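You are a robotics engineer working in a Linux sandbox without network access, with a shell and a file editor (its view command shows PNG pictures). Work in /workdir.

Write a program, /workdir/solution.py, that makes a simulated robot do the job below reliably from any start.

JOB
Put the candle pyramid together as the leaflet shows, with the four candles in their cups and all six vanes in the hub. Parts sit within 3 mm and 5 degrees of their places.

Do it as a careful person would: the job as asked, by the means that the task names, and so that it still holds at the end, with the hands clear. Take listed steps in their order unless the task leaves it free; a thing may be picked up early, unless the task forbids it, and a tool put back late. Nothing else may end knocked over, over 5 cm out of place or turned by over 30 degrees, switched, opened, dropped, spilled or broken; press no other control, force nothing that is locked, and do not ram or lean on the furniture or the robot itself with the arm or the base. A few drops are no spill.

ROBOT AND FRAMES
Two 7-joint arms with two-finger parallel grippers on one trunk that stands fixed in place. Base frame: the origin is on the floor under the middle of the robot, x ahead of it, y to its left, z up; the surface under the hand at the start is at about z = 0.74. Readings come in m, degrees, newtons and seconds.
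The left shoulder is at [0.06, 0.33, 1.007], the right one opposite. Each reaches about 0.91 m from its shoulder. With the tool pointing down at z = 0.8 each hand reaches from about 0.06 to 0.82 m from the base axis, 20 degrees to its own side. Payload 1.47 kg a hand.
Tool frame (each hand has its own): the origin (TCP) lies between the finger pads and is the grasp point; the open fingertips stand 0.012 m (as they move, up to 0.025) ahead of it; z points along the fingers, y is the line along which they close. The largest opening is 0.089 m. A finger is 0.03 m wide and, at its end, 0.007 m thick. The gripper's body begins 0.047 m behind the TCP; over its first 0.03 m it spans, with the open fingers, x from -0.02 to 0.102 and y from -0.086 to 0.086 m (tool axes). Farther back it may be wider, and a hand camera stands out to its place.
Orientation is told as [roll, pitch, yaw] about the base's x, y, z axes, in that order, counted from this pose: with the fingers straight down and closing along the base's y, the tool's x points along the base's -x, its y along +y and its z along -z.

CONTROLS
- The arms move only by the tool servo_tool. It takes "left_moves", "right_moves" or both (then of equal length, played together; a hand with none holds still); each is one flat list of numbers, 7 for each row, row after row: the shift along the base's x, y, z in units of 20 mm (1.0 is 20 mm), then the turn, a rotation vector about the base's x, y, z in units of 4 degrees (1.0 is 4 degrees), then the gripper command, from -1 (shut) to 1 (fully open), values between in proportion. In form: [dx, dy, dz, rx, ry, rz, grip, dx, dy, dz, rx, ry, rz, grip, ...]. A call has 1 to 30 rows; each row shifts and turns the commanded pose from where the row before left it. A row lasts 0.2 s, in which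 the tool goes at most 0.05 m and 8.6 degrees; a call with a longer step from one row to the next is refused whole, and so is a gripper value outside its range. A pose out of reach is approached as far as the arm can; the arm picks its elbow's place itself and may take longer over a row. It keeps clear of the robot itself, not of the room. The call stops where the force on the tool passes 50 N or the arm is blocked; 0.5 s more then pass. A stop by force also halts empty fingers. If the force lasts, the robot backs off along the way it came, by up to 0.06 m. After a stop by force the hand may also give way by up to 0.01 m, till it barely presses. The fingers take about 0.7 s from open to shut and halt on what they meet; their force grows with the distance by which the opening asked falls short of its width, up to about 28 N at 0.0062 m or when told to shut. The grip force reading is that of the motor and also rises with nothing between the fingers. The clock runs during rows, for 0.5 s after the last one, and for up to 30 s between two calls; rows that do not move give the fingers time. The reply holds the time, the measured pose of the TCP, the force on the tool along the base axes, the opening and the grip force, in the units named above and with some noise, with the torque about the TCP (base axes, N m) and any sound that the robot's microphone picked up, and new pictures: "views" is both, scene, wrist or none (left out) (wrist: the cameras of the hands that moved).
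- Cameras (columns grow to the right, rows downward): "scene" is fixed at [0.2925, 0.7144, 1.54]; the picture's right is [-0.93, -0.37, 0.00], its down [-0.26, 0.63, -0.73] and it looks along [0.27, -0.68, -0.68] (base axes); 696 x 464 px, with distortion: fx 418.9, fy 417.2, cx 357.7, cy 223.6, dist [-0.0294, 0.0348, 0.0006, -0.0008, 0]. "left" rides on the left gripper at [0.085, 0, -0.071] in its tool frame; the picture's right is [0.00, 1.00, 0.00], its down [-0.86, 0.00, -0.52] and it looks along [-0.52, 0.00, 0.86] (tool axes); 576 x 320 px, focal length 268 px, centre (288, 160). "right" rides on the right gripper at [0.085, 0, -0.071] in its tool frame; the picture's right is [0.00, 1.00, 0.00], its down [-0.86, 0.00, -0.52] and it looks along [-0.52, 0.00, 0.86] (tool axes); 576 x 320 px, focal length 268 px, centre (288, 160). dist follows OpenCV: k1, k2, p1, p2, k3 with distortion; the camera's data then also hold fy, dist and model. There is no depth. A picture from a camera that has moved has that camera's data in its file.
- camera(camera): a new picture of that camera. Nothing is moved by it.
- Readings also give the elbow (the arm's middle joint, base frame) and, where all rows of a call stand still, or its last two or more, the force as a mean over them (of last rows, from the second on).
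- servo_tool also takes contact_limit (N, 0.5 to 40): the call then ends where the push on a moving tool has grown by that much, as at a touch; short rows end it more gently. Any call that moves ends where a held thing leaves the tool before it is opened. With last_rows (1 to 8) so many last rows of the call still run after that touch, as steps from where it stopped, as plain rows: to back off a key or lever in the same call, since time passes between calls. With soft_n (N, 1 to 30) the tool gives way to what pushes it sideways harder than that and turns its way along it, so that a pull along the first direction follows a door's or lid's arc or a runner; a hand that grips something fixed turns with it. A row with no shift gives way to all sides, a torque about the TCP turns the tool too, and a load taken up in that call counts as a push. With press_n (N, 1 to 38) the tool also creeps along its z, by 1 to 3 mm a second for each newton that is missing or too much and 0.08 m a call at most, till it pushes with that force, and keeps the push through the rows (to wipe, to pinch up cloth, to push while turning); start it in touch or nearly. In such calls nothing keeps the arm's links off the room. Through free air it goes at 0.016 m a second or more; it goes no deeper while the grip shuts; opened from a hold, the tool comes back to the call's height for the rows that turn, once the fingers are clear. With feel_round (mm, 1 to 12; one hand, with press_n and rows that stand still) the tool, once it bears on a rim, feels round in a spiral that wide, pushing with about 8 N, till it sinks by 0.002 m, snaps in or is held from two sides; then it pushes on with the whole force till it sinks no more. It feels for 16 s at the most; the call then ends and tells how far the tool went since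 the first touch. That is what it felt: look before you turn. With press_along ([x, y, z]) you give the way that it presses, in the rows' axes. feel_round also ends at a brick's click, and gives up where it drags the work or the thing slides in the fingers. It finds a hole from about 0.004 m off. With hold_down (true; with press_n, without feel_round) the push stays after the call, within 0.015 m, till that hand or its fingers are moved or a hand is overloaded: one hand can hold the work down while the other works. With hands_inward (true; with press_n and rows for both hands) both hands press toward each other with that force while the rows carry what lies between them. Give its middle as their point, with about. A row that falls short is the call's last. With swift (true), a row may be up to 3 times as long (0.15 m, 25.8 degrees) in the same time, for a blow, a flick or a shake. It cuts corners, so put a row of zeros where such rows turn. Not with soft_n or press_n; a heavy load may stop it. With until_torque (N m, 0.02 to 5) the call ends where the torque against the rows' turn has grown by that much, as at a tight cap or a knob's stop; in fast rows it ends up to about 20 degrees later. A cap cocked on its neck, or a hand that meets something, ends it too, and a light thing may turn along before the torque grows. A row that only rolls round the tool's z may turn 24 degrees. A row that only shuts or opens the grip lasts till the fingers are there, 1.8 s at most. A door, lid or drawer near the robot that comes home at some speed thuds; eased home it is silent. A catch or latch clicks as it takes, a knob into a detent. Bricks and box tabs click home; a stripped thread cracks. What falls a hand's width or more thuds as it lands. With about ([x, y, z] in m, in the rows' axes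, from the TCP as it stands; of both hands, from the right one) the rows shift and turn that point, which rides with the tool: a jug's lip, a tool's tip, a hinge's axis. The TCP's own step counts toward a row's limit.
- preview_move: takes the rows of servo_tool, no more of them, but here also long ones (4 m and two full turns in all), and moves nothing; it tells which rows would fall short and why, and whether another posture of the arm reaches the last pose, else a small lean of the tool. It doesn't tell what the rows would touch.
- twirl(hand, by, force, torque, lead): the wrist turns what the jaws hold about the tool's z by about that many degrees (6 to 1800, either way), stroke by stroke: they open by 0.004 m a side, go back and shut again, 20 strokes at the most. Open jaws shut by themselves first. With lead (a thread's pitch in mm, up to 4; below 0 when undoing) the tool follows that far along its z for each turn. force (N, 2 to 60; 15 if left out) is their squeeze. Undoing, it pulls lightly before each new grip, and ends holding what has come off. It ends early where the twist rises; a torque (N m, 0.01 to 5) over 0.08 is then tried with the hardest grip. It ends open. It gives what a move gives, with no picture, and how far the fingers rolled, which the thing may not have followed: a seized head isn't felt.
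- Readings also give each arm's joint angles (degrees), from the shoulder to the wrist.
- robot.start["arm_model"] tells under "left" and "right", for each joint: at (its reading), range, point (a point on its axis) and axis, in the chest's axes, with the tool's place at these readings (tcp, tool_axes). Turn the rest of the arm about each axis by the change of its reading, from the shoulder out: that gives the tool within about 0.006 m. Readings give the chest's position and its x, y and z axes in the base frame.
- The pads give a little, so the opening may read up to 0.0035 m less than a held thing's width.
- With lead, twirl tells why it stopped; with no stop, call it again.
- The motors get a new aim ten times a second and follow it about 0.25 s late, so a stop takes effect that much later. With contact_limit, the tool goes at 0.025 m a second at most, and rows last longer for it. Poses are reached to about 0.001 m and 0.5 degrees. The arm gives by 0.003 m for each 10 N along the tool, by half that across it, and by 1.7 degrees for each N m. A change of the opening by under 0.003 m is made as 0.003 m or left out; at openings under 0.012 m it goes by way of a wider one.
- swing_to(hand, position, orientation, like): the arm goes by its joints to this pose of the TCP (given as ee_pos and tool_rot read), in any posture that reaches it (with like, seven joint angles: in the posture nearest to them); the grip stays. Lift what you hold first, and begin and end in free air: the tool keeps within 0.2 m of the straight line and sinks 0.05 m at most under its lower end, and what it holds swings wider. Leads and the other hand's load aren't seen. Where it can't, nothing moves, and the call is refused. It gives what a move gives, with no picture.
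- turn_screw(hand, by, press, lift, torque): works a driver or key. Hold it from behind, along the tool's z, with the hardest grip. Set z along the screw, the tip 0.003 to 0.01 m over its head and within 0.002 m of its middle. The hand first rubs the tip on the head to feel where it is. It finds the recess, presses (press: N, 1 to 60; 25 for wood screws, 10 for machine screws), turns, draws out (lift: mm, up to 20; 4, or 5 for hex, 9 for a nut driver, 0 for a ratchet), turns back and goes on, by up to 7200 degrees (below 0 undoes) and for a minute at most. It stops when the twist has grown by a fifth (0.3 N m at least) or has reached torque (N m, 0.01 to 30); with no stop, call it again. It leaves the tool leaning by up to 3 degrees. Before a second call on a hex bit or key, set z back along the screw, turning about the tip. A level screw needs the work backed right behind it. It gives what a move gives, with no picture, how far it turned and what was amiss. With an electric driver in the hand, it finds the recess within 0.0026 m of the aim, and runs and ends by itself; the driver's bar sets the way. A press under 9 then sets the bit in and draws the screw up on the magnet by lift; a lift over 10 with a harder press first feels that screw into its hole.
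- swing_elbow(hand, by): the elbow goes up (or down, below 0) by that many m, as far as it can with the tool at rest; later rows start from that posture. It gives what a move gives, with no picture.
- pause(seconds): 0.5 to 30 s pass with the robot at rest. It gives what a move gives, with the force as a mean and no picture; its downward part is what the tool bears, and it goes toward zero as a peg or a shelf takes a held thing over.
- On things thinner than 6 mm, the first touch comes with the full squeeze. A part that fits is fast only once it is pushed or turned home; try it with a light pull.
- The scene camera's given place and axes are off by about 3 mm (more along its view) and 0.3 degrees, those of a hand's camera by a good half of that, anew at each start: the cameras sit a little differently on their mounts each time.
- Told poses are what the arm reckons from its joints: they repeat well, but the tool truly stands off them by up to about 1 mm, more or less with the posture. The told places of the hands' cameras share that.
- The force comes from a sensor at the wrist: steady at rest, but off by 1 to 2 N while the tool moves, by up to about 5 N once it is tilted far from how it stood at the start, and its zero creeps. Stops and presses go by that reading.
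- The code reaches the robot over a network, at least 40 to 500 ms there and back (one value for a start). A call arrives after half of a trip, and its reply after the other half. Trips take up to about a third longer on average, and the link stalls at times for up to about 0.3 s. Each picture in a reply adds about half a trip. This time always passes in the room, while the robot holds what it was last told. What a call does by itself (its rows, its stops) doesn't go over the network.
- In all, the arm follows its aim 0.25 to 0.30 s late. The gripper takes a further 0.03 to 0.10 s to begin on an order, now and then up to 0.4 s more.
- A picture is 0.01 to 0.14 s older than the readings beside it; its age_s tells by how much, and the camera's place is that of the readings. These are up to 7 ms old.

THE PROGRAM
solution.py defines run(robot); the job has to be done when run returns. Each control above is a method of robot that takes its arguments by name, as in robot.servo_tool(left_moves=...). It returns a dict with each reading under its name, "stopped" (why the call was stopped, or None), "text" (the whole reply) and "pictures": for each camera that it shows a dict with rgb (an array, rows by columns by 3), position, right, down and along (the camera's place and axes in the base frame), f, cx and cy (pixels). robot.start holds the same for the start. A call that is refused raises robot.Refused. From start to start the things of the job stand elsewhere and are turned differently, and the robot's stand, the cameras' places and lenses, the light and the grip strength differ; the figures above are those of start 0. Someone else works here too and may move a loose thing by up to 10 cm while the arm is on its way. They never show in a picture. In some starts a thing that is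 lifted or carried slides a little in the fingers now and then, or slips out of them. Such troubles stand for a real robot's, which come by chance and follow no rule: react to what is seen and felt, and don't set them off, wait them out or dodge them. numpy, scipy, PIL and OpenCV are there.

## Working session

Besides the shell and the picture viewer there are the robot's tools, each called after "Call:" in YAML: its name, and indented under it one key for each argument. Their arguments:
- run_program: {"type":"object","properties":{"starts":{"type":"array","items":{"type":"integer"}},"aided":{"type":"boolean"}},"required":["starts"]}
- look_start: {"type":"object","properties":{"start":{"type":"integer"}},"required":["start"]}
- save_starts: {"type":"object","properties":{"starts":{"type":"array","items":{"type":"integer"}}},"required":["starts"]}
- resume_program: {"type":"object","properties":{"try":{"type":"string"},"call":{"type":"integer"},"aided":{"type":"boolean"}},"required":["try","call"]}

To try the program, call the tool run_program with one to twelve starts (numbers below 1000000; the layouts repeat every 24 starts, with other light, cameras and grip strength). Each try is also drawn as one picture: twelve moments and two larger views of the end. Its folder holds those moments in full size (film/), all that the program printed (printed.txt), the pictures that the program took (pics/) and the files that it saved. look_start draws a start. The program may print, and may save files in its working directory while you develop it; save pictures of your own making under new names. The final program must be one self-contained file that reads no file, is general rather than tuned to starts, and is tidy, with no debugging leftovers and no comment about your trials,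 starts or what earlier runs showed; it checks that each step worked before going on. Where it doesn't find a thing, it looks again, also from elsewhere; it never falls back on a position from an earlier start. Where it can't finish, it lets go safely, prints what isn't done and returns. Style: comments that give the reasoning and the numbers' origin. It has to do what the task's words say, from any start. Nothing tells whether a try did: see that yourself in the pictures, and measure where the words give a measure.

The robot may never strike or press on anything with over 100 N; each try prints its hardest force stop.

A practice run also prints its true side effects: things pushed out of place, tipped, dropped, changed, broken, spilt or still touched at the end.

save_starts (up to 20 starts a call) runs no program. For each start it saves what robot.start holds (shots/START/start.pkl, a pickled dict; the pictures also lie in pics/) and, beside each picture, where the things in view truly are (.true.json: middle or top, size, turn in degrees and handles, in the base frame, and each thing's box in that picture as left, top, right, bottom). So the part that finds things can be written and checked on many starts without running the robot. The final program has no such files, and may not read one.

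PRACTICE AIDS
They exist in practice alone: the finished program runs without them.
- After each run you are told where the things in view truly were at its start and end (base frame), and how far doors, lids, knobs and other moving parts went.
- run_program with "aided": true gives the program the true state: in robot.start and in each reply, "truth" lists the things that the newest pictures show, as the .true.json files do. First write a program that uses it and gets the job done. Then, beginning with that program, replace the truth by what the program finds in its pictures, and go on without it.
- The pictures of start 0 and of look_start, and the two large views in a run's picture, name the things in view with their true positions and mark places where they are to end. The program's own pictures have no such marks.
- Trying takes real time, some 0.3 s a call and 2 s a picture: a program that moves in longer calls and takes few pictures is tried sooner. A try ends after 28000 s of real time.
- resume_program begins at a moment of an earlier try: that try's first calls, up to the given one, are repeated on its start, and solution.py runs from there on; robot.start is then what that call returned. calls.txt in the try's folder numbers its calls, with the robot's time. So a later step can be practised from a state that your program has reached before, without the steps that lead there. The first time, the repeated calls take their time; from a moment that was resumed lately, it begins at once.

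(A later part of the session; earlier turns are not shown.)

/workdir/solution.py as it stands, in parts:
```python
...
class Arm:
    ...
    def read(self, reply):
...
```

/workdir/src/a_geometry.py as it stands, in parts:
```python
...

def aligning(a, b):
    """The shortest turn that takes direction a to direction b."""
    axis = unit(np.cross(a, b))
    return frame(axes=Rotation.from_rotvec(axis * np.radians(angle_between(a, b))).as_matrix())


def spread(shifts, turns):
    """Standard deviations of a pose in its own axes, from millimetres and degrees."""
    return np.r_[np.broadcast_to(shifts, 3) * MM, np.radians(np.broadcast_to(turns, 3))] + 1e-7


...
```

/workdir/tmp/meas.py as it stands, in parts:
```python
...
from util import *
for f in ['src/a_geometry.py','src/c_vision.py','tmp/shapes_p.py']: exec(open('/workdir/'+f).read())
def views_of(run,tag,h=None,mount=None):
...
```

```bash
cd /workdir && python3 - <<'E'
p='src/a_geometry.py'
s=open(p).read()
a=s.index('def aligning');b=s.index('def spread')
open(p,'w').write(s[:a]+s[b:])
E
python3 build.py --final && cp -r src tmp/src_036 && cp solution.py tmp/final_036.py && cat src/d_search.py src/g_look.py
```

```text
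# ---------------------------------------------------------------------------
# Finding things. Every picture votes on which colour each small cell of space
# has; a part's colours are slid through those votes, and its edges then fitted.
# ---------------------------------------------------------------------------

def lying(roll, pitch, height):
    return shift(z=height * MM) @ turn("y", pitch) @ turn("x", roll)


# How a loose thing lies firmly on the mat (on a face of its convex hull that has its
# centre of mass above it), and how it may also stand, in a holder or just balanced.
FLAT = lying(0, 0, 0)
DROOP = lying(0, 3.4, 0.5)  # a vane's blade pulls it over as far as its slot lets it
RACKED = shift(z=HOLDER_TOP * MM) @ DROOP
FIRM = {"turntable": [lying(0, 27.5, 0.6), lying(0, 105.3, 58.5)],
        "tree": [FLAT, lying(0, 102, 25.5)],
        "pillar": [lying(0, 90, 9)],
        "candle": [FLAT, lying(0, 90, 7)],
        "bar": [FLAT, lying(90, 0, 11.8)],
        "vane": [lying(-80, -6, 6.7), lying(90, -8, 7.1), lying(-32, 13, 14.7), lying(152, 4, 19.3)]}
STANDING = {"turntable": [lying(0, 0, 6), FLAT], "pillar": [FLAT], "candle": [lying(0, 0, 6)],
            "vane": [lying(0, 3.4, 16)]}
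RESTS = {kind: STANDING.get(kind, []) + FIRM.get(kind, [FLAT]) for kind in SHAPES}
HOLDERS = {"rack": "vane", "pillar block": "pillar", "candle block": "candle", "rest": "turntable"}
# Pillars and vanes have the colour of their holders, so their seats are checked one by one.
SEATS = {"pillar block": [shift(x * MM, 0, 6 * MM) for x in (-25, 25)],
         "rack": [shift(*at[:2] * MM) @ RACKED for at in RACK_SLOTS]}
ROUND = ("turntable", "tree", "pillar", "candle")  # these look the same when turned about their axis


def fill(views, part, blockers=()):
    """How much of a part has its colour in the pictures; two thirds if none of it can be seen."""
    points, colours, weights = pattern(part.kind, 0)
    points = carry(part.pose, points[weights > 0])
    wanted = np.array([COLOURS.index(colour) for colour in colours[weights > 0]])
    right = seen = 0
    for view in views:
        visible = view.sees(points, blockers)
        found = view.labels[tuple(view.project(points[visible]).round().astype(int).T[::-1])]
        right, seen = right + np.sum(found == wanted[visible]), seen + np.count_nonzero(found)
    return (right + 2) / (seen + 3)


def clashes(part, known):
    """Whether a find is a known thing over again, or a part sunk into one that has no hole for it."""
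    points = carry(part.pose, part.shape.surface[0][:200])
    for other in known:
        if other.kind == part.kind and np.linalg.norm(other.middle - part.middle) < 0.012:
            return True
        in_hole = tilt(part.pose) < 25 and {**HOLDERS, "hub": "vane"}.get(other.kind) == part.kind
        depth = -other.shape.solids[0].distance(carry(inverse(other.pose), points)).min()
        if part.kind in STEPS and other.kind != "leaflet" and not in_hole and depth > 0.006:  # each may be 3 mm off
            return True
    return False


class Votes:
    """What the pictures say about the cells over the table, as far as the arms reach."""
    origin, pitch, size = np.array([0.2, -0.8, TABLE]), 0.004, (213, 400, 39)

    def __init__(self, views):
        self.views = views
        self.labels = [view.labels for view in views]
        self.claimed = [np.zeros(labels.shape, bool) for labels in self.labels]
        self.seen = self.gather([labels > 0 for labels in self.labels])

    def gather(self, images, levels=size[2]):
        """For each cell, the sum of what these images, one for each view, hold at its pixel."""
        layers = np.zeros((levels, *self.size[:2]), np.float32)
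        for view, image in zip(self.views, map(np.float32, images)):
            x, y, z, corner = (view.projection @ frame(self.origin, self.pitch * np.eye(3))).T
            for level, layer in enumerate(layers):
                layer += cv2.warpPerspective(image, np.c_[y, x, corner + level * z], layer.shape[::-1],
                                             flags=cv2.INTER_NEAREST | cv2.WARP_INVERSE_MAP)
        return np.ascontiguousarray(layers.transpose(1, 2, 0))

    def worths(self, colour, if_claimed):
        """Each pixel's vote for this colour. Another colour may be something in front, but bare mat behind a
        cell shows that it is empty. The right colour says little where a known thing already accounts for it."""
        worth = np.float32([{colour: 1.0, "unseen": 0.0}.get(name, -1.5 if name == "mat" else -0.5) for name in COLOURS])
        return (np.where(claimed, np.minimum(worth[labels], if_claimed), worth[labels])
                for labels, claimed in zip(self.labels, self.claimed))

    def share(self, colour):
        """1 where all pictures agree on the colour."""
        return np.clip(self.gather(self.worths(colour, 0.35)) / np.maximum(self.seen, 1.5), 0, 1)

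    def claim(self, part):
        """Mark the pixels that a known thing accounts for. The leaflet has all colours but that of the vanes before it."""
        for colour in {solid.colour for solid in part.shape.solids} - {None} or [None]:
            solids = [solid for solid in part.shape.solids if solid.colour == colour]
            for view, labels, claimed in zip(self.views, self.labels, self.claimed):
                border = int(view.focal * 0.003 / np.linalg.norm(part.middle - view.eye)) + 1
                own = labels == COLOURS.index(colour) if colour else labels != COLOURS.index("light")
                claimed |= view.silhouette(solids, part.pose, border) & own

    def nearest_views(self, part, blockers):
        """The four closest and clearest pictures of a part. All are from one hand, as the arms' readings differ a little."""
        points = carry(part.pose, part.shape.surface[0][:12])
        views = sorted((view for view in self.views if view.covers(view.project(part.middle))),
                       key=lambda view: np.linalg.norm(view.eye - part.middle) - 0.3 * view.sees(points, blockers).mean())
        return [view for view in views if view.arm is views[0].arm][:4]

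    def largest(self, mask):
        """The x and y of the cells in the largest patch of a map."""
        patches, _ = ndimage.label(mask)
        largest = np.argmax(np.bincount(patches.ravel(), minlength=2)[1:]) + 1
        return np.float32(self.origin[:2] + self.pitch * np.argwhere(patches == largest))

    def mat_corners(self):
        on_mat = self.largest(self.share("mat")[:, :, 0] > 0.6)
        return on_mat.min(axis=0), on_mat.max(axis=0)

    def leaflet(self):
        """It is the largest white patch on the mat, once its printed pictures are closed over."""
        white = ndimage.binary_closing(self.share("white")[:, :, 0] > 0.38, iterations=3)
        patch = self.largest(ndimage.binary_opening(white, np.ones((9, 9))))
        if len(patch) * self.pitch ** 2 < 0.04:
            return None
        middle, _, angle = cv2.minAreaRect(patch / MM)
        facing = turn("z", (angle + 45) % 90 - 45)
        return Part("leaflet", shift(*np.array(middle) * MM, TABLE) @ facing @ shift(x=-LEAFLET_DEPTH / 2 * MM))

    def seated(self, holder, known):
        """The parts that stand in a holder's seats."""
        kind, seats = HOLDERS[holder.kind], SEATS[holder.kind]
        away = holder.pose @ turn("z", 0 if holder.pose[0, 0] > 0 else 180)  # the blades point away from the robot
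        found, blockers = [], [(part.shape, part.pose) for part in known]
        for pose in (away @ seat for seat in seats):
            if any(part.kind == kind and gap(part.pose, pose) < 0.01 for part in known):
                continue
            fit = fit_pose(SHAPES[kind], pose, self.nearest_views(Part(kind, pose), blockers),
                           spread((1.5, 1.5, 0.5), 1.5), pose, blockers, reach=3)
            dbg("      seat", kind, "%.2f %.2f" % (fit.support, fill(self.views, Part(kind, fit.pose))), fmt(inverse(pose) @ fit.pose))  #D
            if fit.support > 0.4 and fill(self.views, Part(kind, fit.pose)) > 0.9:
                found.append(Part(kind, fit.pose))
        return found

    def claim_beyond(self, low, high):
        """The tables next to the mat have their own colours and clutter."""
        for view, claimed in zip(self.views, self.claimed):
            ground = view.onto(np.indices(claimed.shape)[::-1].transpose(1, 2, 0), TABLE)[..., :2]
            claimed |= np.any((ground < low + 0.005) | (ground > high - 0.005), axis=-1)


@functools.lru_cache(maxsize=None)
def pattern(kind, rest_index):
    """Points that have a colour (weight above 0) or, just beside the thing, don't have it."""
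    shape, rest, random = SHAPES[kind], RESTS[kind][rest_index], np.random.default_rng(0)
    points, colours, body = [], [], []
    for solid in shape.solids:
        inside = random.uniform(solid.low, solid.high, (30000, 3))
        inside = inside[solid.distance(inside) < 0]
        inside = inside[carry(rest, inside)[:, 2] < 0.15]
        if solid.colour:
            chosen = list(inside[:24 if points else 72])  # the first solid is the main one
            points, colours = points + chosen, colours + [solid.colour] * len(chosen)
            body.append(carry(rest, inside[:4000]))
    body = np.vstack(body)
    angles = random.uniform(0, 2 * np.pi, (8, len(body)))
    beside = (body + 0.008 * np.stack([np.cos(angles), np.sin(angles), 0 * angles], axis=-1)).reshape(-1, 3)
    beside = beside[KDTree(body[:, :2]).query(beside[:, :2])[0] > 0.006]
    beside = carry(inverse(rest), random.permutation(beside)[:96])
    weights = np.r_[np.full(len(points), 1 / len(points)), np.full(len(beside), -1 / len(beside))]
    return np.vstack([points, beside]), np.array(colours + colours[:1] * len(beside)), weights


@dataclass
class Match:
    """A thing as it was found, and how well the pictures show its edges and its colours there (up to 1 each)."""
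    part: Part = None
    edges: float = 0.0
    colours: float = 0.0

    @property
    def quality(self):
        return self.edges + self.colours


class Search:
    """The hunt for one kind of thing in a set of votes."""

    def __init__(self, votes, kind):
        self.votes, self.kind, self.shape = votes, kind, SHAPES[kind]
        self.shares = {colour: votes.share(colour) for colour in {solid.colour for solid in self.shape.solids} - {None}}

    def upright(self, index):
        return tilt(RESTS[self.kind][index]) < 1

    def freedom(self, index):
        """How far the thing may be from a guess, as a motion about its middle in the base's axes.
        Vanes may lean on other things and a tipped turntable on its figures; the rest lie level."""
        level = spread((4, 4, 0.2), (0.05, 0.05, 4))
        return level if self.upright(index) else {"vane": spread(3, 6), "turntable": spread((4, 4, 2), 3)}.get(self.kind, level)

    def scores(self, index, poses):
        """The match in colour, up to 1, of each pose."""
        points, colours, weights = pattern(self.kind, index)
        cells = (np.array([carry(pose, points) for pose in poses]) - self.votes.origin) / self.votes.pitch
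        cells[..., 2] = np.maximum(cells[..., 2], 0)
        return sum(ndimage.map_coordinates(self.shares[colour], cells[:, colours == colour].transpose(2, 0, 1), order=1)
                   @ weights[colours == colour] for colour in set(colours))

    def guesses(self):
        """Guesses (score, way of lying, pose), the best first: a few places for each heading."""
        found, pitch, size = [], self.votes.pitch, self.votes.size
        for index, rest in enumerate(RESTS[self.kind]):
            points, colours, weights = pattern(self.kind, index)
            anchor = carry(rest, points[:72].mean(axis=0))
            layer = self.shares[colours[0]][:, :, round(anchor[2] / pitch)]
            spots = np.argwhere(ndimage.maximum_filter(layer, 3) > 0.55)
            spots = spots[::1 + len(spots) // 4000]
            flat = np.ravel_multi_index((*spots.T, 0), size)
            upright_round = self.kind in (*ROUND, "hub") and tilt(rest) < 1
            for angle in range(0, 60 if upright_round else 360, 6) if len(spots) else []:
                pose = turn("z", angle) @ frame(-anchor * (1, 1, 0)) @ rest
                offsets = np.round(carry(pose, points) / pitch).astype(int) @ (size[1] * size[2], size[2], 1)
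                scores = sum(self.shares[colour].take(flat[:, None] + offsets[colours == colour], mode="clip")
                             @ weights[colours == colour] for colour in set(colours))
                for _ in range(3):
                    spot = spots[scores.argmax()]
                    found.append((scores.max(), index, frame(self.votes.origin) @ shift(*spot * pitch) @ pose))
                    scores[np.linalg.norm(spots - spot, axis=1) * pitch < 0.03] = 0
        return sorted(found, key=lambda guess: -guess[0])

    def climb(self, index, pose):
        """Improve a guess by trying small changes to it."""
        random = np.random.default_rng(0)
        for size in np.geomspace(1, 0.15, 12):
            middle = frame(carry(pose, self.shape.middle))
            steps = random.normal(size=(50, 6)) * self.freedom(index) * size * (np.arange(50) > 0)[:, None]
            poses = [middle @ nudge(step) @ inverse(middle) @ pose for step in steps]
            pose = poses[self.scores(index, poses).argmax()]
        return pose

    def best(self, known, tries=12):
        """The best match that isn't one of the known things."""
        blockers = [(part.shape, part.pose) for part in known]
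        taken = [part.middle for part in known if part.kind == self.kind]
        matches, tried = [Match()], []
        for score, index, pose in self.guesses():
            if len(tried) == tries or score < 0.15 or score + 1.1 < max(match.quality for match in matches):
                break
            middle = carry(pose, self.shape.middle)
            turns = [abs(heading(pose @ inverse(other))) for way, at, other in tried
                     if way == index and np.linalg.norm(at - middle) < 0.02]
            if any(np.linalg.norm(at - middle) < 0.012 for at in taken) \
                    or len(turns) >= self.headings(index) or min(turns, default=180) < 10:
                continue
            tried.append((index, middle, pose))
            pose = self.climb(index, pose)
            views = self.votes.nearest_views(Part(self.kind, pose), blockers)
            fit = fit_pose(self.shape, pose, views, self.freedom(index), frame(middle), blockers, reach=4)
            if len(fit.shown) > 30 and not clashes(Part(self.kind, fit.pose), known):
                matches.append(Match(Part(self.kind, fit.pose), fit.support, self.scores(index, [fit.pose])[0]))
                dbg("      try", self.kind, index, "%.2f %.2f %.2f" % (score, matches[-1].colours, fit.support), middle.round(3), round(heading(fit.pose)), round(tilt(fit.pose)))  #D
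        return max(matches, key=lambda match: match.quality)
< truncated lines 260-348 >
... tilt(part.pose) > 25:
            part = wick_first(votes.views, part)
        votes.claim(part)
        known.append(part)

    def hunt(kinds, least):
        for kind in kinds:
            while sum(part.kind == kind for part in known) < KIT.get(kind, 1):
                match = Search(votes, kind).best(known)
                dbg("   found", kind, "%.2f edges %.2f" % (match.quality, match.edges), match.part and match.part.middle.round(3))  #D
                # A true match mostly shows two thirds of its edges; a false one with so much freedom, under half.
                fallen = FallenSearch(votes, kind).best(known) if kind in STEPS and match.edges < 0.6 else Match()
                if fallen.part: dbg("   FALLEN", kind, "%.2f" % fallen.edges, fallen.part.middle.round(3), round(tilt(fallen.part.pose)))  #D
                if fallen.edges > max(match.edges + 0.1, 0.53 * least):
                    add(fallen.part)
                elif match.quality > least:
                    add(match.part)
                else:
                    break

    for part in known:
        votes.claim(part)
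    # A match earns up to 1 for its colours and 1 for its edges. Half of that is asked for; less in the rare
    # colours, where nothing else is like it. One block is much like another, so the clear ones come first.
    hunt(("base", "hub", "turntable", "bar", "candle"), 0.9)
    hunt(("tree",), 0.65)
    hunt(HOLDERS, 1.25)
    hunt(HOLDERS, 1.05)
    for holder in [part for part in known if part.kind in SEATS]:
        for part in votes.seated(holder, known):
            add(part)
    hunt(("vane", "pillar"), 1.0)


# ---------------------------------------------------------------------------
# Looking: the survey of the mat, and close measurements of single parts.
# ---------------------------------------------------------------------------

LOOK_DOWN = frame(axes=np.array([[0, -1, 0], [-1, 0, 0], [0, 0, -1.0]]))
# Views that cover one half of the mat, each spot from several sides: the point looked
# at (x, y to the arm's side), the camera's distance, its azimuth and its lean.
SURVEY = [(0.36, 0.42, 0.45, 0, -18), (0.56, 0.44, 0.45, 0, -10), (0.76, 0.42, 0.46, 0, 3),
          (0.75, 0.14, 0.46, -15, 3), (0.55, 0.08, 0.45, -20, -12), (0.37, 0.12, 0.45, -15, -20)]
SECOND_LOOK = [(0.34, 0.3, 0.42, 30, -25), (0.6, 0.55, 0.44, 35, 5), (0.88, 0.5, 0.52, 15, 22),
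               (0.9, 0.22, 0.54, -10, 24), (0.7, -0.02, 0.48, -35, 14), (0.4, -0.05, 0.44, -50, 8)]
# How loosely a seated part sits in its carrier, in its own axes. Holes are about 0.3 mm too wide.
PLAY = {"turntable": spread((0.3, 0.3, 0.7), (1, 1, 0)), "tree": spread((0.5, 0.5, 2), (1, 1, 0)),
        "pillar": spread((0.3, 0.3, 1), (0.4, 0.4, 0)), "bar": spread((0.7, 0.7, 1), (0.15, 0.15, 0.3)),
        "candle": spread((1, 1, 2), (2, 2, 0)), "hub": spread((0.6, 0.6, 2), (1, 1, 5)),
        "vane": spread((0.4, 0.4, 2), (2, 2, 1.5)), "base": spread((2, 2, 0.8), (0.1, 0.1, 1.5))}


def looking(target, distance, azimuth, lean):
    """The tool's pose when its camera looks at the target, leaning from straight down towards the azimuth."""
    return frame(target) @ turn("z", azimuth) @ turn("y", -lean) @ LOOK_DOWN @ shift(z=-distance) @ inverse(CAMERA)


def carriers(part):
    """The part and those under it, down to the base."""
    return [part] + (carriers(part.seat.carrier) if part.seat else [])


def displace(rig, part, pose):
    """Give a part a new pose; what it carries goes along."""
    motion = pose @ inverse(part.pose)
    for other in rig.parts:
        if part in carriers(other):
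            other.pose = motion @ other.pose


def forget(rig, part):
    """Take a part off the list, with what it carried, so that the next survey searches for them."""
    rig.parts = [other for other in rig.parts if part not in carriers(other)]


def pinch(arm):
    """The spot where the pads hold a part. It can slide between them and turn about their normal."""
    return arm.tool @ shift(z=fingertip(arm.opening) - 0.012)


def refit(rig, views, parts, reach=5):
    """Fit these parts together to the pictures and correct their poses. Returns for each part
    how well the pictures show its edges (0 to 1), or None where it is hidden.

    The first picture counts as exact; the others may be off as a whole, as the arms'
    readings are. So the parts' places to each other come out better than their places in the room.
    """
    motions = []  # for each: a frame as it stands, where it is expected, and how far it may be from there
    for part in parts:
        holder = next((arm for arm in rig.arms if arm.held is part), None)
        if holder:
            sigma = spread(3, 6) if holder.grip.rough else spread((2, 0.3, 2), (0.5, 1, 0.5))
            motions.append((pinch(holder), pinch(holder), sigma))
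        elif part.seat:
            if part.kind in (*ROUND, "hub"):
                part.seat.local = part.seat.local @ turn("z", heading(inverse(part.seat.pose) @ part.pose))
            motions.append((part.pose, part.seat.pose, PLAY[part.kind]))
        elif part.kind == "base":
            motions.append((part.pose, shift(*part.pose[:2, 3], TABLE) @ turn("z", heading(part.pose)), PLAY["base"]))
        else:
            tips = 2 if part.kind == "turntable" or (part.kind == "vane" and tilt(part.pose) > 10) else 0.3
            motions.append((frame(part.middle), frame(part.middle), spread((2.5, 2.5, 0.7), (tips, tips, 2.5))))
    motions += [(frame(parts[0].middle), frame(parts[0].middle), spread(0.8, 0.1))] * (len(views) - 1)
    origins, pivots, sigmas = zip(*motions)
    undo = [inverse(origin) for origin in origins]

    def motion(indices, unknowns):
        total = np.eye(4)
        for k in indices:
            total = pivots[k] @ nudge(unknowns[6 * k:6 * k + 6]) @ undo[k] @ total
        return total

    def chain(part):
        return [parts.index(link) for link in carriers(part) if link in parts]

    sightings = [Sighting(view, part.shape, lambda u, links=chain(part) + [len(parts) + v - 1] * (v > 0), pose=part.pose:
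                          motion(links, u) @ pose, rig.blockers(part))
                 for v, view in enumerate(views) for part in parts]
    start = np.concatenate([as_step(inverse(pivot) @ origin) for pivot, origin in zip(pivots, origins)])
    fit = fit_edges(sightings, np.concatenate(sigmas), reach, start)
    for part, pose in [(part, motion(chain(part), fit.unknowns) @ part.pose) for part in rig.parts]:
        part.pose = pose
    for arm in rig.arms:
        if arm.held:
            arm.hold = inverse(arm.tool) @ arm.held.pose
    shown = [fit.shown[fit.owners % len(parts) == k] for k in range(len(parts))]
    fitted(rig, views, parts, fit, shown)  #D
    return {part: edges.mean() if len(edges) > 20 else None for part, edges in zip(parts, shown)}


def best_guess(rig, views, parts, guesses, pivot, sigma):
    """Of these motions of the frame `pivot`, the one that lays the most of the parts' edges on
    the pictures, after a fit. The first guess, the likeliest, has a head start."""
    def fit_from(guess):
        return fit_edges([Sighting(view, part.shape, lambda u, part=part: pivot @ guess @ nudge(u) @ inverse(pivot) @ part.pose,
                                   rig.blockers(*parts)) for view in views for part in parts], sigma, reach=7)

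    fits = [fit_from(guess) for guess in guesses]
    index = int(np.argmax([fit.support + 0.04 * (fit is fits[0]) for fit in fits]))
    dbg("      guess", parts[0].kind, fmt(guesses[index] @ nudge(fits[index].unknowns)), [round(float(fit.support), 2) for fit in fits][:12])  #D
    return pivot @ guesses[index] @ nudge(fits[index].unknowns) @ inverse(pivot)


def find_rotor(rig, views):
    """The hub turns at a touch. The colour of its vanes tells roughly where to, else its slots do."""
    hub, vanes = rig.one("hub"), [vane for vane in rig.all_of("vane") if vane.seat]
    held = [(arm.held.shape, arm.held.pose) for arm in rig.arms if arm.held]

    def colour(angle):
        motion = hub.pose @ turn("z", angle) @ inverse(hub.pose)
        return sum(fill(views, Part("vane", motion @ vane.pose), held) for vane in vanes)

    angles = sorted(range(4, 360, 4), key=colour)[-4:] if vanes else range(6, 60, 6)
    motion = best_guess(rig, views, [hub] + vanes, [turn("z", angle) for angle in (0, *angles)], hub.pose,
                        spread(1.5, (0.5, 0.5, 4)))
    displace(rig, hub, hub.pose @ turn("z", heading(inverse(hub.pose) @ motion @ hub.pose)))


def find_in_hand(rig, arm, views):
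    """Search for a held part that has slid down or swung round between the pads."""
    down = inverse(arm.tool)[:3, :3] @ -UP * (1, 0, 1)
    # From one guess to the next its far end moves by 5 mm, which a fit can bridge.
    length = np.linalg.norm(carry(arm.held.pose, arm.held.shape.corners) - pinch(arm)[:3, 3], axis=1).max()
    guesses = [frame(down * slide) @ turn("y", swing * sign) for slide in (0, 0.007, 0.014)
               for swing in np.arange(0, 36, np.degrees(0.005 / length)) for sign in (1, -1)[:1 + (swing > 0)]]
    motion = best_guess(rig, views, [arm.held], guesses, pinch(arm), spread((3, 0.5, 3), (1, 4, 1)))
    arm.held.pose = motion @ arm.held.pose
    arm.hold = inverse(arm.tool) @ arm.held.pose


def borne_out(rig, views, part, support):
    """Whether a part's edges and colour are where they should be. What is hidden is taken on trust."""
    return support is None or (support > CLEARLY_SHOWN and fill(views, part, rig.blockers(part)) > 0.45)


def clearly_gone(rig, views, part, support):
    return support is not None and support < 0.3 and fill(views, part, rig.blockers(part)) < 0.4


def settle(part):
    """One picture tells distance poorly, but a loose part lies on the mat or stands square in the rack."""
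    racked = shift(*part.pose[:2, 3], TABLE) @ turn("z", heading(part.pose)) @ RACKED
    if tilt(part.pose) > 10 and abs(over_mat(part)) < 0.0035:
        part.pose = shift(z=-over_mat(part)) @ part.pose
    elif part.kind == "vane" and tilt(part.pose) < 10 and gap(part.pose, racked) < 0.005:
        part.pose = racked


def viewpoints(rig, arm, points, other_tools, distances=(0.18, 0.23, 0.3)):
    """Tool poses from which the arm's camera sees these points well, the best first. They keep clear
    of the other hand at each of `other_tools`. They look along the line that its fingers close on,
    which shows what its own camera can't: how far away things are, and how a held part has swung."""
    centre, other = points.mean(axis=0), rig.other(arm)
    tools = np.array([looking(centre, distance, azimuth, lean) for distance in distances
                      for azimuth in range(0, 360, 15) for lean in (-75, -65, -50, -35, 0, 20)])
    eyes = (tools @ CAMERA)[:, :3, 3]
    prices = 15 * np.linalg.norm(eyes - centre, axis=1) - 4 * np.abs(unit(eyes - centre) @ other.tool[:3, 1])
    strain = arm.posture(tools).strain
    prices += 2 * strain ** 2
    for tool in other_tools:
        fit = np.isfinite(prices) & (strain < 0.9)
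        spare = np.zeros(len(tools))
        spare[fit] = rig.room(arm, tools[fit], FULL_OPENING, other_tool=(tool, other.opening))
        prices[spare < 0.012] = np.inf
    best = [index for (index,) in ranked(prices)[:60]]
    for index in best:
        hidden = np.zeros(len(points), bool)
        for shape, pose in rig.blockers() + other.outline:
            hidden |= shape.hides(carry(inverse(pose), points), carry(inverse(pose), eyes[index]))
        prices[index] += 8 * hidden.mean()
    return tools[sorted(best, key=lambda index: prices[index])]


def watch(rig, arm, points, *others):
    """Bring the free hand's camera to bear on the points. Tells whether it could."""
    if any(rig.try_travel(arm, tool, FULL_OPENING) for tool in viewpoints(rig, arm, points, *others)[:5]):
        return True
    rig.park(arm)
    return False


def look_over(rig, spots):
    """Pictures of the mat from each free hand, taken from higher up where the pyramid is in the way."""
    views = {arm: [] for arm in rig.arms if not arm.held}
    for arm in rig.arms:
        rig.park(arm)
    for arm in views:
        rig.set_opening(arm, FULL_OPENING)
        for x, y, distance, azimuth, lean in spots:
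            for more in (0, 0.04, 0.08):
                tool = looking((x, y * arm.side, TABLE), distance + more, azimuth * arm.side, lean)
                if rig.room(arm, tool[None], FULL_OPENING)[0] > 0.02 and rig.try_travel(arm, tool):
                    views[arm].append(rig.snap(arm))
                    break
        rig.park(arm)
    return views


def calibrate(rig, by_arm):
    """Find how each camera sits on its hand."""
    for views in by_arm.values():
        fit_mount(views)
    base = Search(Votes(sum(by_arm.values(), [])), "base").best([])
    for arm, views in by_arm.items():
        arm.mount, fit = fit_mount(views, base.part if base.quality > 1 else None)
        dbg("mount", arm.name, fmt(arm.mount), "%.2f" % fit.support)  #D


def still_there(rig, votes, part):
    views = [view for view in votes.nearest_views(part, rig.blockers(part)) if np.linalg.norm(view.eye - part.middle) < 0.6]
    if views and part.kind == "hub" and part.seat:
        find_rotor(rig, views)
    # Seated parts hide each other from above; they are checked from close by while the work goes on.
    if not views or part.seat or any(arm.held is part for arm in rig.arms):
        return True
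    return borne_out(rig, views, part, refit(rig, views, [part], reach=4)[part])


def survey(rig):
    """Bring the list of things up to date: keep those that are still there, and search for the rest."""
    views = []
    for spots in (SURVEY, SECOND_LOOK):
        by_arm = look_over(rig, spots)
        if rig.mat is None:
            calibrate(rig, by_arm)
        views += sum(by_arm.values(), [])
        votes = Votes(views)
        rig.mat = rig.mat or votes.mat_corners()
        votes.claim_beyond(*rig.mat)
        for base in rig.all_of("base"):
            if not still_there(rig, votes, base):
                found = Search(votes, "base").best([])
                if found.quality > 0.7:
                    displace(rig, base, max(found.part.pose @ spins("bar"), key=lambda pose: pose[:3, 0] @ base.pose[:3, 0]))
        known = rig.all_of("leaflet", "base") or list(filter(None, [votes.leaflet()]))
        # A part may have been missed because its holder was placed wrongly, so a second look finds these anew.
        trusted = rig.all_of(*STEPS, *HOLDERS) if spots is SURVEY else rig.all_of(*STEPS)
        known += [part for part in trusted if still_there(rig, votes, part)]
        [dbg("   GONE", part.kind, part.middle.round(3)) for part in rig.parts if part not in known]  #D
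        take_stock(votes, known)
        rig.parts = known
        for part in rig.all_of(*STEPS):
            settle(part)
        if all(len(rig.all_of(kind)) >= count for kind, count in KIT.items()):
            break
```

Call:
run_program:
  starts: [3000,3001,3002,3003,3004,3005,3006,3007,3008,3009]

```text
start 3000: the program ran to its end; ended at 1117 s after 702 calls; force stops 0; side effects: none; picture: runs/036_start3000/film.png
truly, at the start (base frame, m): pyramid base middle [0.532, -0.1, 0.764], turned -97.0 degrees; turntable middle [0.677, -0.291, 0.854], turned -89.0 degrees; wooden fir tree middle [0.518, -0.291, 0.777], turned 148.0 degrees; pillar middle [0.725, -0.403, 0.825], turned -65.0 degrees; pillar middle [0.746, -0.448, 0.825], turned -65.0 degrees; bridge bar middle [0.418, 0.136, 0.747], turned 54.0 degrees; candle middle [0.517, -0.399, 0.781], turned -89.0 degrees; candle middle [0.563, -0.398, 0.781], turned -89.0 degrees; candle middle [0.518, -0.445, 0.781], turned -89.0 degrees; candle middle [0.564, -0.444, 0.781], turned -89.0 degrees; vane hub middle [0.567, 0.102, 0.765], turned -98.0 degrees; vane middle [0.676, 0.446, 0.753], turned -10.0 degrees; vane middle [0.561, 0.2, 0.753], turned -171.0 degrees; vane middle [0.723, 0.221, 0.763], turned 0.0 degrees; vane middle [0.723, 0.169, 0.763], turned 0.0 degrees; vane middle [0.488, 0.361, 0.753], turned -148.0 degrees
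truly, at the end (base frame, m): pyramid base middle [0.532, -0.1, 0.764], turned -97.0 degrees; turntable middle [0.532, -0.1, 0.872], turned -68.0 degrees; wooden fir tree middle [0.532, -0.1, 0.855], turned 165.0 degrees; pillar middle [0.543, -0.023, 0.844], turned -51.0 degrees; pillar middle [0.522, -0.177, 0.844], turned -37.0 degrees; bridge bar middle [0.532, -0.1, 0.914], turned 83.0 degrees; candle middle [0.46, -0.142, 0.799], turned 52.0 degrees; candle middle [0.604, -0.057, 0.799], turned -176.0 degrees; candle middle [0.591, -0.159, 0.799], turned 124.0 degrees; candle middle [0.474, -0.04, 0.799], turned 101.0 degrees; vane hub middle [0.532, -0.1, 0.966], turned -8.0 degrees; vane middle [0.581, -0.038, 0.965], turned 52.0 degrees; vane middle [0.454, -0.089, 0.965], turned 172.0 degrees; vane middle [0.61, -0.111, 0.966], turned -8.0 degrees; vane middle [0.561, -0.173, 0.966], turned -68.0 degrees; vane middle [0.483, -0.162, 0.966], turned -128.0 degrees
Setback: the hub isn't where it was seen.
The candle pyramid is put together.

start 3001: the program ran to its end; ended at 1139 s after 646 calls; force stops 0; side effects: none; picture: runs/036_start3001/film.png
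truly, at the start (base frame, m): pyramid base middle [0.547, -0.118, 0.764], turned -88.0 degrees; turntable middle [0.82, -0.184, 0.848], turned 140.0 degrees; wooden fir tree middle [0.315, -0.231, 0.777], turned -101.0 degrees; pillar middle [0.731, -0.456, 0.825], turned -87.0 degrees; pillar middle [0.733, -0.506, 0.825], turned -87.0 degrees; bridge bar middle [0.354, 0.234, 0.747], turned -50.0 degrees; candle middle [0.497, -0.4, 0.781], turned -97.0 degrees; candle middle [0.542, -0.405, 0.781], turned -97.0 degrees; candle middle [0.491, -0.446, 0.781], turned -97.0 degrees; candle middle [0.537, -0.451, 0.781], turned -97.0 degrees; vane hub middle [0.587, 0.126, 0.765], turned -96.0 degrees; vane middle [0.723, 0.325, 0.763], turned 0.0 degrees; vane middle [0.518, 0.234, 0.753], turned -6.0 degrees; vane middle [0.723, 0.221, 0.763], turned 0.0 degrees; vane middle [0.415, 0.059, 0.754], turned -158.0 degrees; vane middle [0.723, 0.117, 0.763], turned 0.0 degrees
truly, at the end (base frame, m): pyramid base middle [0.547, -0.118, 0.764], turned -88.0 degrees; turntable middle [0.546, -0.118, 0.872], turned -132.0 degrees; wooden fir tree middle [0.546, -0.117, 0.855], turned -68.0 degrees; pillar middle [0.55, -0.196, 0.844], turned 48.0 degrees; pillar middle [0.544, -0.04, 0.844], turned -134.0 degrees; bridge bar middle [0.547, -0.118, 0.914], turned -88.0 degrees; candle middle [0.484, -0.171, 0.799], turned 144.0 degrees; candle middle [0.479, -0.07, 0.799], turned 38.0 degrees; candle middle [0.61, -0.064, 0.799], turned -20.0 degrees; candle middle [0.614, -0.166, 0.799], turned -135.0 degrees; vane hub middle [0.545, -0.117, 0.966], turned -176.0 degrees; vane middle [0.502, -0.051, 0.965], turned 124.0 degrees; candle block middle [0.516, -0.425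, 0.75], turned -96.0 degrees
The candle pyramid is put together.

start 3002: the program ran to its end; ended at 1158 s after 726 calls; force stops 0; side effects: none; picture: runs/036_start3002/film.png
truly, at the start (base frame, m): pyramid base middle [0.579, -0.061, 0.764], turned -83.0 degrees; turntable middle [0.829, -0.186, 0.848], turned 117.0 degrees; wooden fir tree middle [0.814, -0.367, 0.777], turned -143.0 degrees; pillar middle [0.678, -0.394, 0.825], turned -77.0 degrees; pillar middle [0.69, -0.443, 0.825], turned -77.0 degrees; bridge bar middle [0.423, 0.233, 0.747], turned -1.0 degrees; candle middle [0.438, -0.3, 0.781], turned -123.0 degrees; candle middle [0.477, -0.325, 0.781], turned -123.0 degrees; candle middle [0.413, -0.338, 0.781], turned -123.0 degrees; candle middle [0.451, -0.363, 0.781], turned -123.0 degrees; vane hub middle [0.496, 0.142, 0.765], turned -93.0 degrees; vane middle [0.838, 0.486, 0.753], turned 2.0 degrees; vane middle [0.709, 0.346, 0.763], turned 0.0 degrees; vane middle [0.709, 0.294, 0.763], turned 0.0 degrees; vane middle [0.709, 0.242, 0.763], turned 0.0 degrees; vane middle [0.394, 0.323, 0.753], turned 130.0 degrees
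truly, at the end (base frame, m): pyramid base middle [0.58, -0.061, 0.764], turned -83.0 degrees; turntable middle [0.58, -0.061, 0.872], turned -164.0 degrees; wooden fir tree middle [0.58, -0.061, 0.855], turned -134.0 degrees; pillar middle [0.589, -0.138, 0.844], turned 94.0 degrees; pillar middle [0.57, 0.017, 0.844], turned -38.0 degrees; bridge bar middle [0.58, -0.061, 0.914], turned 97.0 degrees; candle middle [0.508, -0.018, 0.799], turned -80.0 degrees; candle middle [0.521, -0.119, 0.799], turned -35.0 degrees; candle middle [0.638, -0.002, 0.799], turned -133.0 degrees; candle middle [0.651, -0.103, 0.799], turned -136.0 degrees; vane hub middle [0.58, -0.06, 0.966], turned -37.0 degrees; vane middle [0.589, 0.018, 0.965], turned 83.0 degrees; vane middle [0.571, -0.139, 0.966], turned -97.0 degrees; vane middle [0.644, -0.107, 0.966], turned -37.0 degrees; candle block middle [0.445, -0.331, 0.75], turned -123.0 degrees
Setback: the vane has slipped out of the left hand.
The candle pyramid is put together.

start 3003: the program ran to its end; ended at 1207 s after 712 calls; force stops 0; side effects: none; picture: runs/036_start3003/film.png
truly, at the start (base frame, m): pyramid base middle [0.448, -0.117, 0.764], turned 41.0 degrees; turntable middle [0.84, -0.173, 0.848], turned -115.0 degrees; wooden fir tree middle [0.482, -0.476, 0.777], turned 76.0 degrees; pillar middle [0.695, -0.382, 0.825], turned -111.0 degrees; pillar middle [0.677, -0.429, 0.825], turned -111.0 degrees; bridge bar middle [0.46, 0.18, 0.747], turned -75.0 degrees; candle middle [0.54, -0.34, 0.781], turned -100.0 degrees; candle middle [0.585, -0.347, 0.781], turned -100.0 degrees; candle middle [0.532, -0.385, 0.781], turned -100.0 degrees; candle middle [0.577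, -0.393, 0.781], turned -100.0 degrees; vane hub middle [0.571, 0.207, 0.765], turned -74.0 degrees; vane middle [0.669, 0.409, 0.753], turned 22.0 degrees; vane middle [0.718, 0.317, 0.763], turned -2.0 degrees; vane middle [0.717, 0.265, 0.763], turned -2.0 degrees; vane middle [0.715, 0.213, 0.763], turned -2.0 degrees; vane middle [0.437, 0.344, 0.753], turned 180.0 degrees
truly, at the end (base frame, m): pyramid base middle [0.442, -0.127, 0.764], turned 45.0 degrees; turntable middle [0.443, -0.127, 0.872], turned -82.0 degrees; wooden fir tree middle [0.444, -0.126, 0.855], turned 136.0 degrees; pillar middle [0.498, -0.072, 0.844], turned 44.0 degrees; pillar middle [0.387, -0.182, 0.844], turned 133.0 degrees; bridge bar middle [0.443, -0.127, 0.914], turned -135.0 degrees; candle middle [0.525, -0.138, 0.799], turned 154.0 degrees; candle middle [0.452, -0.209, 0.799], turned -87.0 degrees; candle middle [0.36, -0.116, 0.799], turned -180.0 degrees; candle middle [0.433, -0.045, 0.799], turned 0.0 degrees; vane hub middle [0.444, -0.127, 0.966], turned 44.0 degrees; vane middle [0.424, -0.05, 0.966], turned 104.0 degrees; vane middle [0.501, -0.072, 0.965], turned 44.0 degrees; vane middle [0.387, -0.182, 0.966], turned -136.0 degrees; vane middle [0.52, -0.148, 0.965], turned -16.0 degrees; vane middle [0.368, -0.105, 0.966], turned 164.0 degrees
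Setback: the pillar hasn't stayed in its seat.
The candle pyramid is put together.

start 3004: the program ran to its end; ended at 1304 s after 618 calls; force stops 0; side effects: none; picture: runs/036_start3004/film.png
truly, at the start (base frame, m): pyramid base middle [0.417, -0.061, 0.764], turned 11.0 degrees; turntable middle [0.803, -0.25, 0.838], turned -5.0 degrees; wooden fir tree middle [0.537, -0.401, 0.777], turned 175.0 degrees; pillar middle [0.693, -0.402, 0.825], turned -117.0 degrees; pillar middle [0.671, -0.446, 0.825], turned -117.0 degrees; bridge bar middle [0.412, 0.208, 0.747], turned -84.0 degrees; candle middle [0.4, -0.351, 0.781], turned -52.0 degrees; candle middle [0.436, -0.323, 0.781], turned -52.0 degrees; candle middle [0.428, -0.387, 0.781], turned -52.0 degrees; candle middle [0.465, -0.359, 0.781], turned -52.0 degrees; vane hub middle [0.508, 0.163, 0.765], turned -110.0 degrees; vane middle [0.723, 0.375, 0.763], turned 0.0 degrees; vane middle [0.688, 0.473, 0.753], turned -23.0 degrees; vane middle [0.504, 0.302, 0.753], turned 52.0 degrees; vane middle [0.723, 0.219, 0.763], turned 0.0 degrees; vane middle [0.723, 0.167, 0.763], turned 0.0 degrees
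truly, at the end (base frame, m): pyramid base middle [0.417, -0.061, 0.764], turned 11.0 degrees; turntable middle [0.418, -0.061, 0.872], turned 64.0 degrees; wooden fir tree middle [0.418, -0.061, 0.855], turned -130.0 degrees; pillar middle [0.494, -0.045, 0.844], turned -153.0 degrees; pillar middle [0.341, -0.076, 0.844], turned 162.0 degrees; bridge bar middle [0.418, -0.061, 0.914], turned -169.0 degrees; candle middle [0.38, -0.135, 0.799], turned 141.0 degrees; candle middle [0.354, -0.007, 0.799], turned 51.0 degrees; candle middle [0.48, -0.115, 0.799], turned -37.0 degrees; candle middle [0.455, 0.013, 0.799], turned 14.0 degrees; vane hub middle [0.418, -0.062, 0.966], turned -110.0 degrees; vane middle [0.34, -0.076, 0.966], turned -170.0 degrees; vane middle [0.391, -0.136, 0.965], turned -110.0 degrees; vane middle [0.496, -0.048, 0.965], turned 10.0 degrees; vane middle [0.469, -0.122, 0.965], turned -50.0 degrees; candle block middle [0.432, -0.355, 0.75], turned -52.0 degrees
The candle pyramid is put together.

start 3005: the program ran to its end; ended at 1135 s after 673 calls; force stops 0; side effects: none; picture: runs/036_start3005/film.png
truly, at the start (base frame, m): pyramid base middle [0.665, 0.038, 0.764], turned -87.0 degrees; turntable middle [0.548, -0.376, 0.848], turned 176.0 degrees; wooden fir tree middle [0.443, 0.048, 0.777], turned -111.0 degrees; pillar middle [0.814, -0.282, 0.825], turned -93.0 degrees; pillar middle [0.811, -0.332, 0.825], turned -93.0 degrees; bridge bar middle [0.535, 0.3, 0.747], turned -87.0 degrees; candle middle [0.543, -0.225, 0.781], turned -69.0 degrees; candle middle [0.586, -0.208, 0.781], turned -69.0 degrees; candle middle [0.56, -0.267, 0.781], turned -69.0 degrees; candle middle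 [0.603, -0.251, 0.781], turned -69.0 degrees; vane hub middle [0.62, 0.243, 0.765], turned -90.0 degrees; vane middle [0.725, 0.583, 0.753], turned -168.0 degrees; vane middle [0.527, 0.456, 0.753], turned 152.0 degrees; vane middle [0.762, 0.383, 0.763], turned 4.0 degrees; vane middle [0.765, 0.331, 0.763], turned 4.0 degrees; vane middle [0.769, 0.279, 0.763], turned 4.0 degrees
truly, at the end (base frame, m): pyramid base middle [0.665, 0.038, 0.764], turned -87.0 degrees; turntable middle [0.664, 0.037, 0.872], turned 126.0 degrees; wooden fir tree middle [0.664, 0.037, 0.855], turned -170.0 degrees; pillar middle [0.661, 0.116, 0.844], turned -57.0 degrees; pillar middle [0.668, -0.04, 0.844], turned -53.0 degrees; bridge bar middle [0.665, 0.038, 0.914], turned -88.0 degrees; candle middle [0.727, 0.092, 0.799], turned -167.0 degrees; candle middle [0.732, -0.01, 0.799], turned 105.0 degrees; candle middle [0.597, 0.086, 0.799], turned -169.0 degrees; candle middle [0.602, -0.016, 0.799], turned -23.0 degrees; vane hub middle [0.664, 0.037, 0.966], turned 3.0 degrees; vane middle [0.628, -0.033, 0.966], turned -117.0 degrees; vane middle [0.585, 0.033, 0.966], turned -177.0 degrees; vane middle [0.621, 0.104, 0.965], turned 123.0 degrees; vane middle [0.708, -0.029, 0.966], turned -57.0 degrees; vane middle [0.743, 0.041, 0.965], turned 3.0 degrees
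The candle pyramid is put together.

start 3006: the program ran to its end; ended at 1298 s after 743 calls; force stops 0; side effects: none; picture: runs/036_start3006/film.png
truly, at the start (base frame, m): pyramid base middle [0.658, -0.006, 0.764], turned -83.0 degrees; turntable middle [0.742, -0.212, 0.854], turned -84.0 degrees; wooden fir tree middle [0.504, -0.198, 0.777], turned 73.0 degrees; pillar middle [0.797, -0.344, 0.825], turned -125.0 degrees; pillar middle [0.768, -0.385, 0.825], turned -125.0 degrees; bridge bar middle [0.42, 0.144, 0.747], turned 50.0 degrees; candle middle [0.472, -0.278, 0.781], turned -111.0 degrees; candle middle [0.514, -0.295, 0.781], turned -111.0 degrees; candle middle [0.455, -0.321, 0.781], turned -111.0 degrees; candle middle [0.498, -0.338, 0.781], turned -111.0 degrees; vane hub middle [0.612, 0.28, 0.765], turned -58.0 degrees; vane middle [0.541, 0.426, 0.754], turned -87.0 degrees; vane middle [0.773, 0.373, 0.763], turned 0.0 degrees; vane middle [0.756, 0.532, 0.753], turned 99.0 degrees; vane middle [0.773, 0.269, 0.763], turned 0.0 degrees; vane middle [0.773, 0.217, 0.763], turned 0.0 degrees
truly, at the end (base frame, m): pyramid base middle [0.658, -0.006, 0.764], turned -83.0 degrees; turntable middle [0.657, -0.006, 0.872], turned -66.0 degrees; wooden fir tree middle [0.657, -0.005, 0.855], turned -151.0 degrees; pillar middle [0.648, 0.072, 0.844], turned -173.0 degrees; pillar middle [0.668, -0.083, 0.844], turned -99.0 degrees; bridge bar middle [0.658, -0.006, 0.914], turned 97.0 degrees; candle middle [0.717, 0.054, 0.799], turned 165.0 degrees; candle middle [0.73, -0.048, 0.799], turned -107.0 degrees; candle middle [0.6, -0.065, 0.799], turned -19.0 degrees; candle middle [0.587, 0.037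, 0.799], turned 99.0 degrees; vane hub middle [0.657, -0.005, 0.966], turned 127.0 degrees; vane middle [0.626, -0.078, 0.965], turned -113.0 degrees; vane middle [0.705, -0.068, 0.966], turned -53.0 degrees; vane middle [0.687, 0.068, 0.966], turned 67.0 degrees; vane middle [0.735, 0.004, 0.966], turned 7.0 degrees; vane middle [0.609, 0.058, 0.965], turned 127.0 degrees
Setback: the vane has rolled over where it was laid down.
The candle pyramid is put together.

start 3007: the program ran to its end; ended at 1166 s after 716 calls; force stops 0; side effects: none; picture: runs/036_start3007/film.png
truly, at the start (base frame, m): pyramid base middle [0.559, -0.1, 0.764], turned -86.0 degrees; turntable middle [0.74, -0.311, 0.854], turned -111.0 degrees; wooden fir tree middle [0.368, -0.131, 0.777], turned -21.0 degrees; pillar middle [0.703, -0.461, 0.825], turned -122.0 degrees; pillar middle [0.676, -0.503, 0.825], turned -122.0 degrees; bridge bar middle [0.396, 0.16, 0.747], turned 39.0 degrees; candle middle [0.468, -0.351, 0.781], turned -57.0 degrees; candle middle [0.507, -0.327, 0.781], turned -57.0 degrees; candle middle [0.493, -0.39, 0.781], turned -57.0 degrees; candle middle [0.532, -0.365, 0.781], turned -57.0 degrees; vane hub middle [0.583, 0.166, 0.765], turned -12.0 degrees; vane middle [0.723, 0.325, 0.763], turned 0.0 degrees; vane middle [0.758, 0.439, 0.753], turned 7.0 degrees; vane middle [0.723, 0.221, 0.763], turned 0.0 degrees; vane middle [0.723, 0.169, 0.763], turned 0.0 degrees; vane middle [0.471, 0.29, 0.753], turned 145.0 degrees
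truly, at the end (base frame, m): pyramid base middle [0.559, -0.1, 0.764], turned -86.0 degrees; turntable middle [0.559, -0.099, 0.872], turned 171.0 degrees; wooden fir tree middle [0.558, -0.1, 0.855], turned -124.0 degrees; pillar middle [0.554, -0.022, 0.844], turned 168.0 degrees; pillar middle [0.564, -0.178, 0.844], turned -87.0 degrees; bridge bar middle [0.559, -0.1, 0.914], turned 94.0 degrees; candle middle [0.491, -0.054, 0.799], turned 22.0 degrees; candle middle [0.621, -0.045, 0.799], turned -121.0 degrees; candle middle [0.628, -0.147, 0.799], turned -124.0 degrees; candle middle [0.497, -0.155, 0.799], turned 137.0 degrees; vane hub middle [0.559, -0.099, 0.966], turned 51.0 degrees; vane middle [0.481, -0.086, 0.966], turned 171.0 degrees; vane middle [0.609, -0.037, 0.965], turned 51.0 degrees; vane middle [0.637, -0.111, 0.965], turned -9.0 degrees; vane middle [0.588, -0.172, 0.966], turned -69.0 degrees; vane middle [0.51, -0.16, 0.966], turned -129.0 degrees
Setback: the vane has rolled over where it was laid down.
The candle pyramid is put together.

start 3008: the program ran to its end; ended at 1700 s after 963 calls; force stops 0; side effects: none; picture: runs/036_start3008/film.png
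truly, at the start (base frame, m): pyramid base middle [0.655, -0.048, 0.764], turned -85.0 degrees; turntable middle [0.906, -0.214, 0.848], turned 31.0 degrees; wooden fir tree middle [0.522, -0.252, 0.777], turned -177.0 degrees; pillar middle [0.708, -0.407, 0.825], turned -67.0 degrees; pillar middle [0.727, -0.453, 0.825], turned -67.0 degrees; bridge bar middle [0.38, 0.132, 0.747], turned 90.0 degrees; candle middle [0.517, -0.325, 0.781], turned -93.0 degrees; candle middle [0.563, -0.327, 0.781], turned -93.0 degrees; candle middle [0.515, -0.371, 0.781], turned -93.0 degrees; candle middle [0.561, -0.373, 0.781], turned -93.0 degrees; vane hub middle [0.615, 0.166, 0.765], turned -101.0 degrees; vane middle [0.789, 0.407, 0.753], turned -101.0 degrees; vane middle [0.622, 0.358, 0.753], turned -40.0 degrees; vane middle [0.773, 0.271, 0.763], turned 0.0 degrees; vane middle [0.773, 0.219, 0.763], turned 0.0 degrees; vane middle [0.773, 0.167, 0.763], turned 0.0 degrees
truly, at the end (base frame, m): pyramid base middle [0.654, -0.048, 0.764], turned -85.0 degrees; turntable middle [0.655, -0.047, 0.872], turned 102.0 degrees; wooden fir tree middle [0.655, -0.047, 0.855], turned -136.0 degrees; pillar middle [0.661, -0.125, 0.844], turned 80.0 degrees; pillar middle [0.648, 0.03, 0.844], turned -115.0 degrees; bridge bar middle [0.654, -0.047, 0.914], turned -85.0 degrees; candle middle [0.716, 0.009, 0.799], turned -169.0 degrees; candle middle [0.585, -0.002, 0.799], turned 3.0 degrees; candle middle [0.724, -0.093, 0.799], turned -77.0 degrees; candle middle [0.593, -0.104, 0.799], turned 41.0 degrees; vane hub middle [0.655, -0.047, 0.966], turned -131.0 degrees; vane middle [0.707, 0.013, 0.965], turned 49.0 degrees; vane middle [0.604, -0.107, 0.966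], turned -131.0 degrees; vane middle [0.681, -0.121, 0.965], turned -71.0 degrees; vane middle [0.629, 0.028, 0.966], turned 109.0 degrees; vane middle [0.733, -0.061, 0.965], turned -11.0 degrees
Setback: the vane has rolled over where it was laid down.
Setback: the hub isn't where it was seen.
Setback: the vane has rolled over where it was laid down.
Setback: the vane has rolled over where it was laid down.
The candle pyramid is put together.

start 3009: the program ran to its end; ended at 1504 s after 714 calls; force stops 0; side effects: none; picture: runs/036_start3009/film.png
truly, at the start (base frame, m): pyramid base middle [0.654, -0.008, 0.764], turned -98.0 degrees; turntable middle [0.715, -0.214, 0.854], turned -92.0 degrees; wooden fir tree middle [0.577, -0.396, 0.777], turned -104.0 degrees; pillar middle [0.86, -0.277, 0.825], turned -80.0 degrees; pillar middle [0.869, -0.326, 0.825], turned -80.0 degrees; bridge bar middle [0.498, 0.318, 0.747], turned -177.0 degrees; candle middle [0.434, -0.189, 0.781], turned -62.0 degrees; candle middle [0.475, -0.168, 0.781], turned -62.0 degrees; candle middle [0.455, -0.23, 0.781], turned -62.0 degrees; candle middle [0.496, -0.209, 0.781], turned -62.0 degrees; vane hub middle [0.517, 0.192, 0.765], turned 123.0 degrees; vane middle [0.773, 0.425, 0.763], turned 0.0 degrees; vane middle [0.625, 0.498, 0.753], turned 170.0 degrees; vane middle [0.583, 0.381, 0.753], turned -177.0 degrees; vane middle [0.773, 0.269, 0.763], turned 0.0 degrees; vane middle [0.773, 0.217, 0.763], turned 0.0 degrees
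truly, at the end (base frame, m): pyramid base middle [0.653, -0.008, 0.764], turned -98.0 degrees; turntable middle [0.653, -0.008, 0.872], turned -171.0 degrees; wooden fir tree middle [0.652, -0.008, 0.855], turned 37.0 degrees; pillar middle [0.664, 0.069, 0.844], turned -66.0 degrees; pillar middle [0.643, -0.085, 0.844], turned -37.0 degrees; bridge bar middle [0.654, -0.008, 0.914], turned -97.0 degrees; candle middle [0.711, -0.067, 0.799], turned 69.0 degrees; candle middle [0.582, -0.05, 0.799], turned -46.0 degrees; candle middle [0.725, 0.034, 0.799], turned -50.0 degrees; candle middle [0.595, 0.052, 0.799], turned 111.0 degrees; vane hub middle [0.653, -0.008, 0.966], turned -157.0 degrees; vane middle [0.716, -0.055, 0.966], turned -37.0 degrees; vane middle [0.643, -0.086, 0.966], turned -97.0 degrees; vane middle [0.58, -0.039, 0.965], turned -157.0 degrees; vane middle [0.725, 0.023, 0.966], turned 23.0 degrees; vane middle [0.662, 0.071, 0.966], turned 83.0 degrees
The candle pyramid is put together.
```

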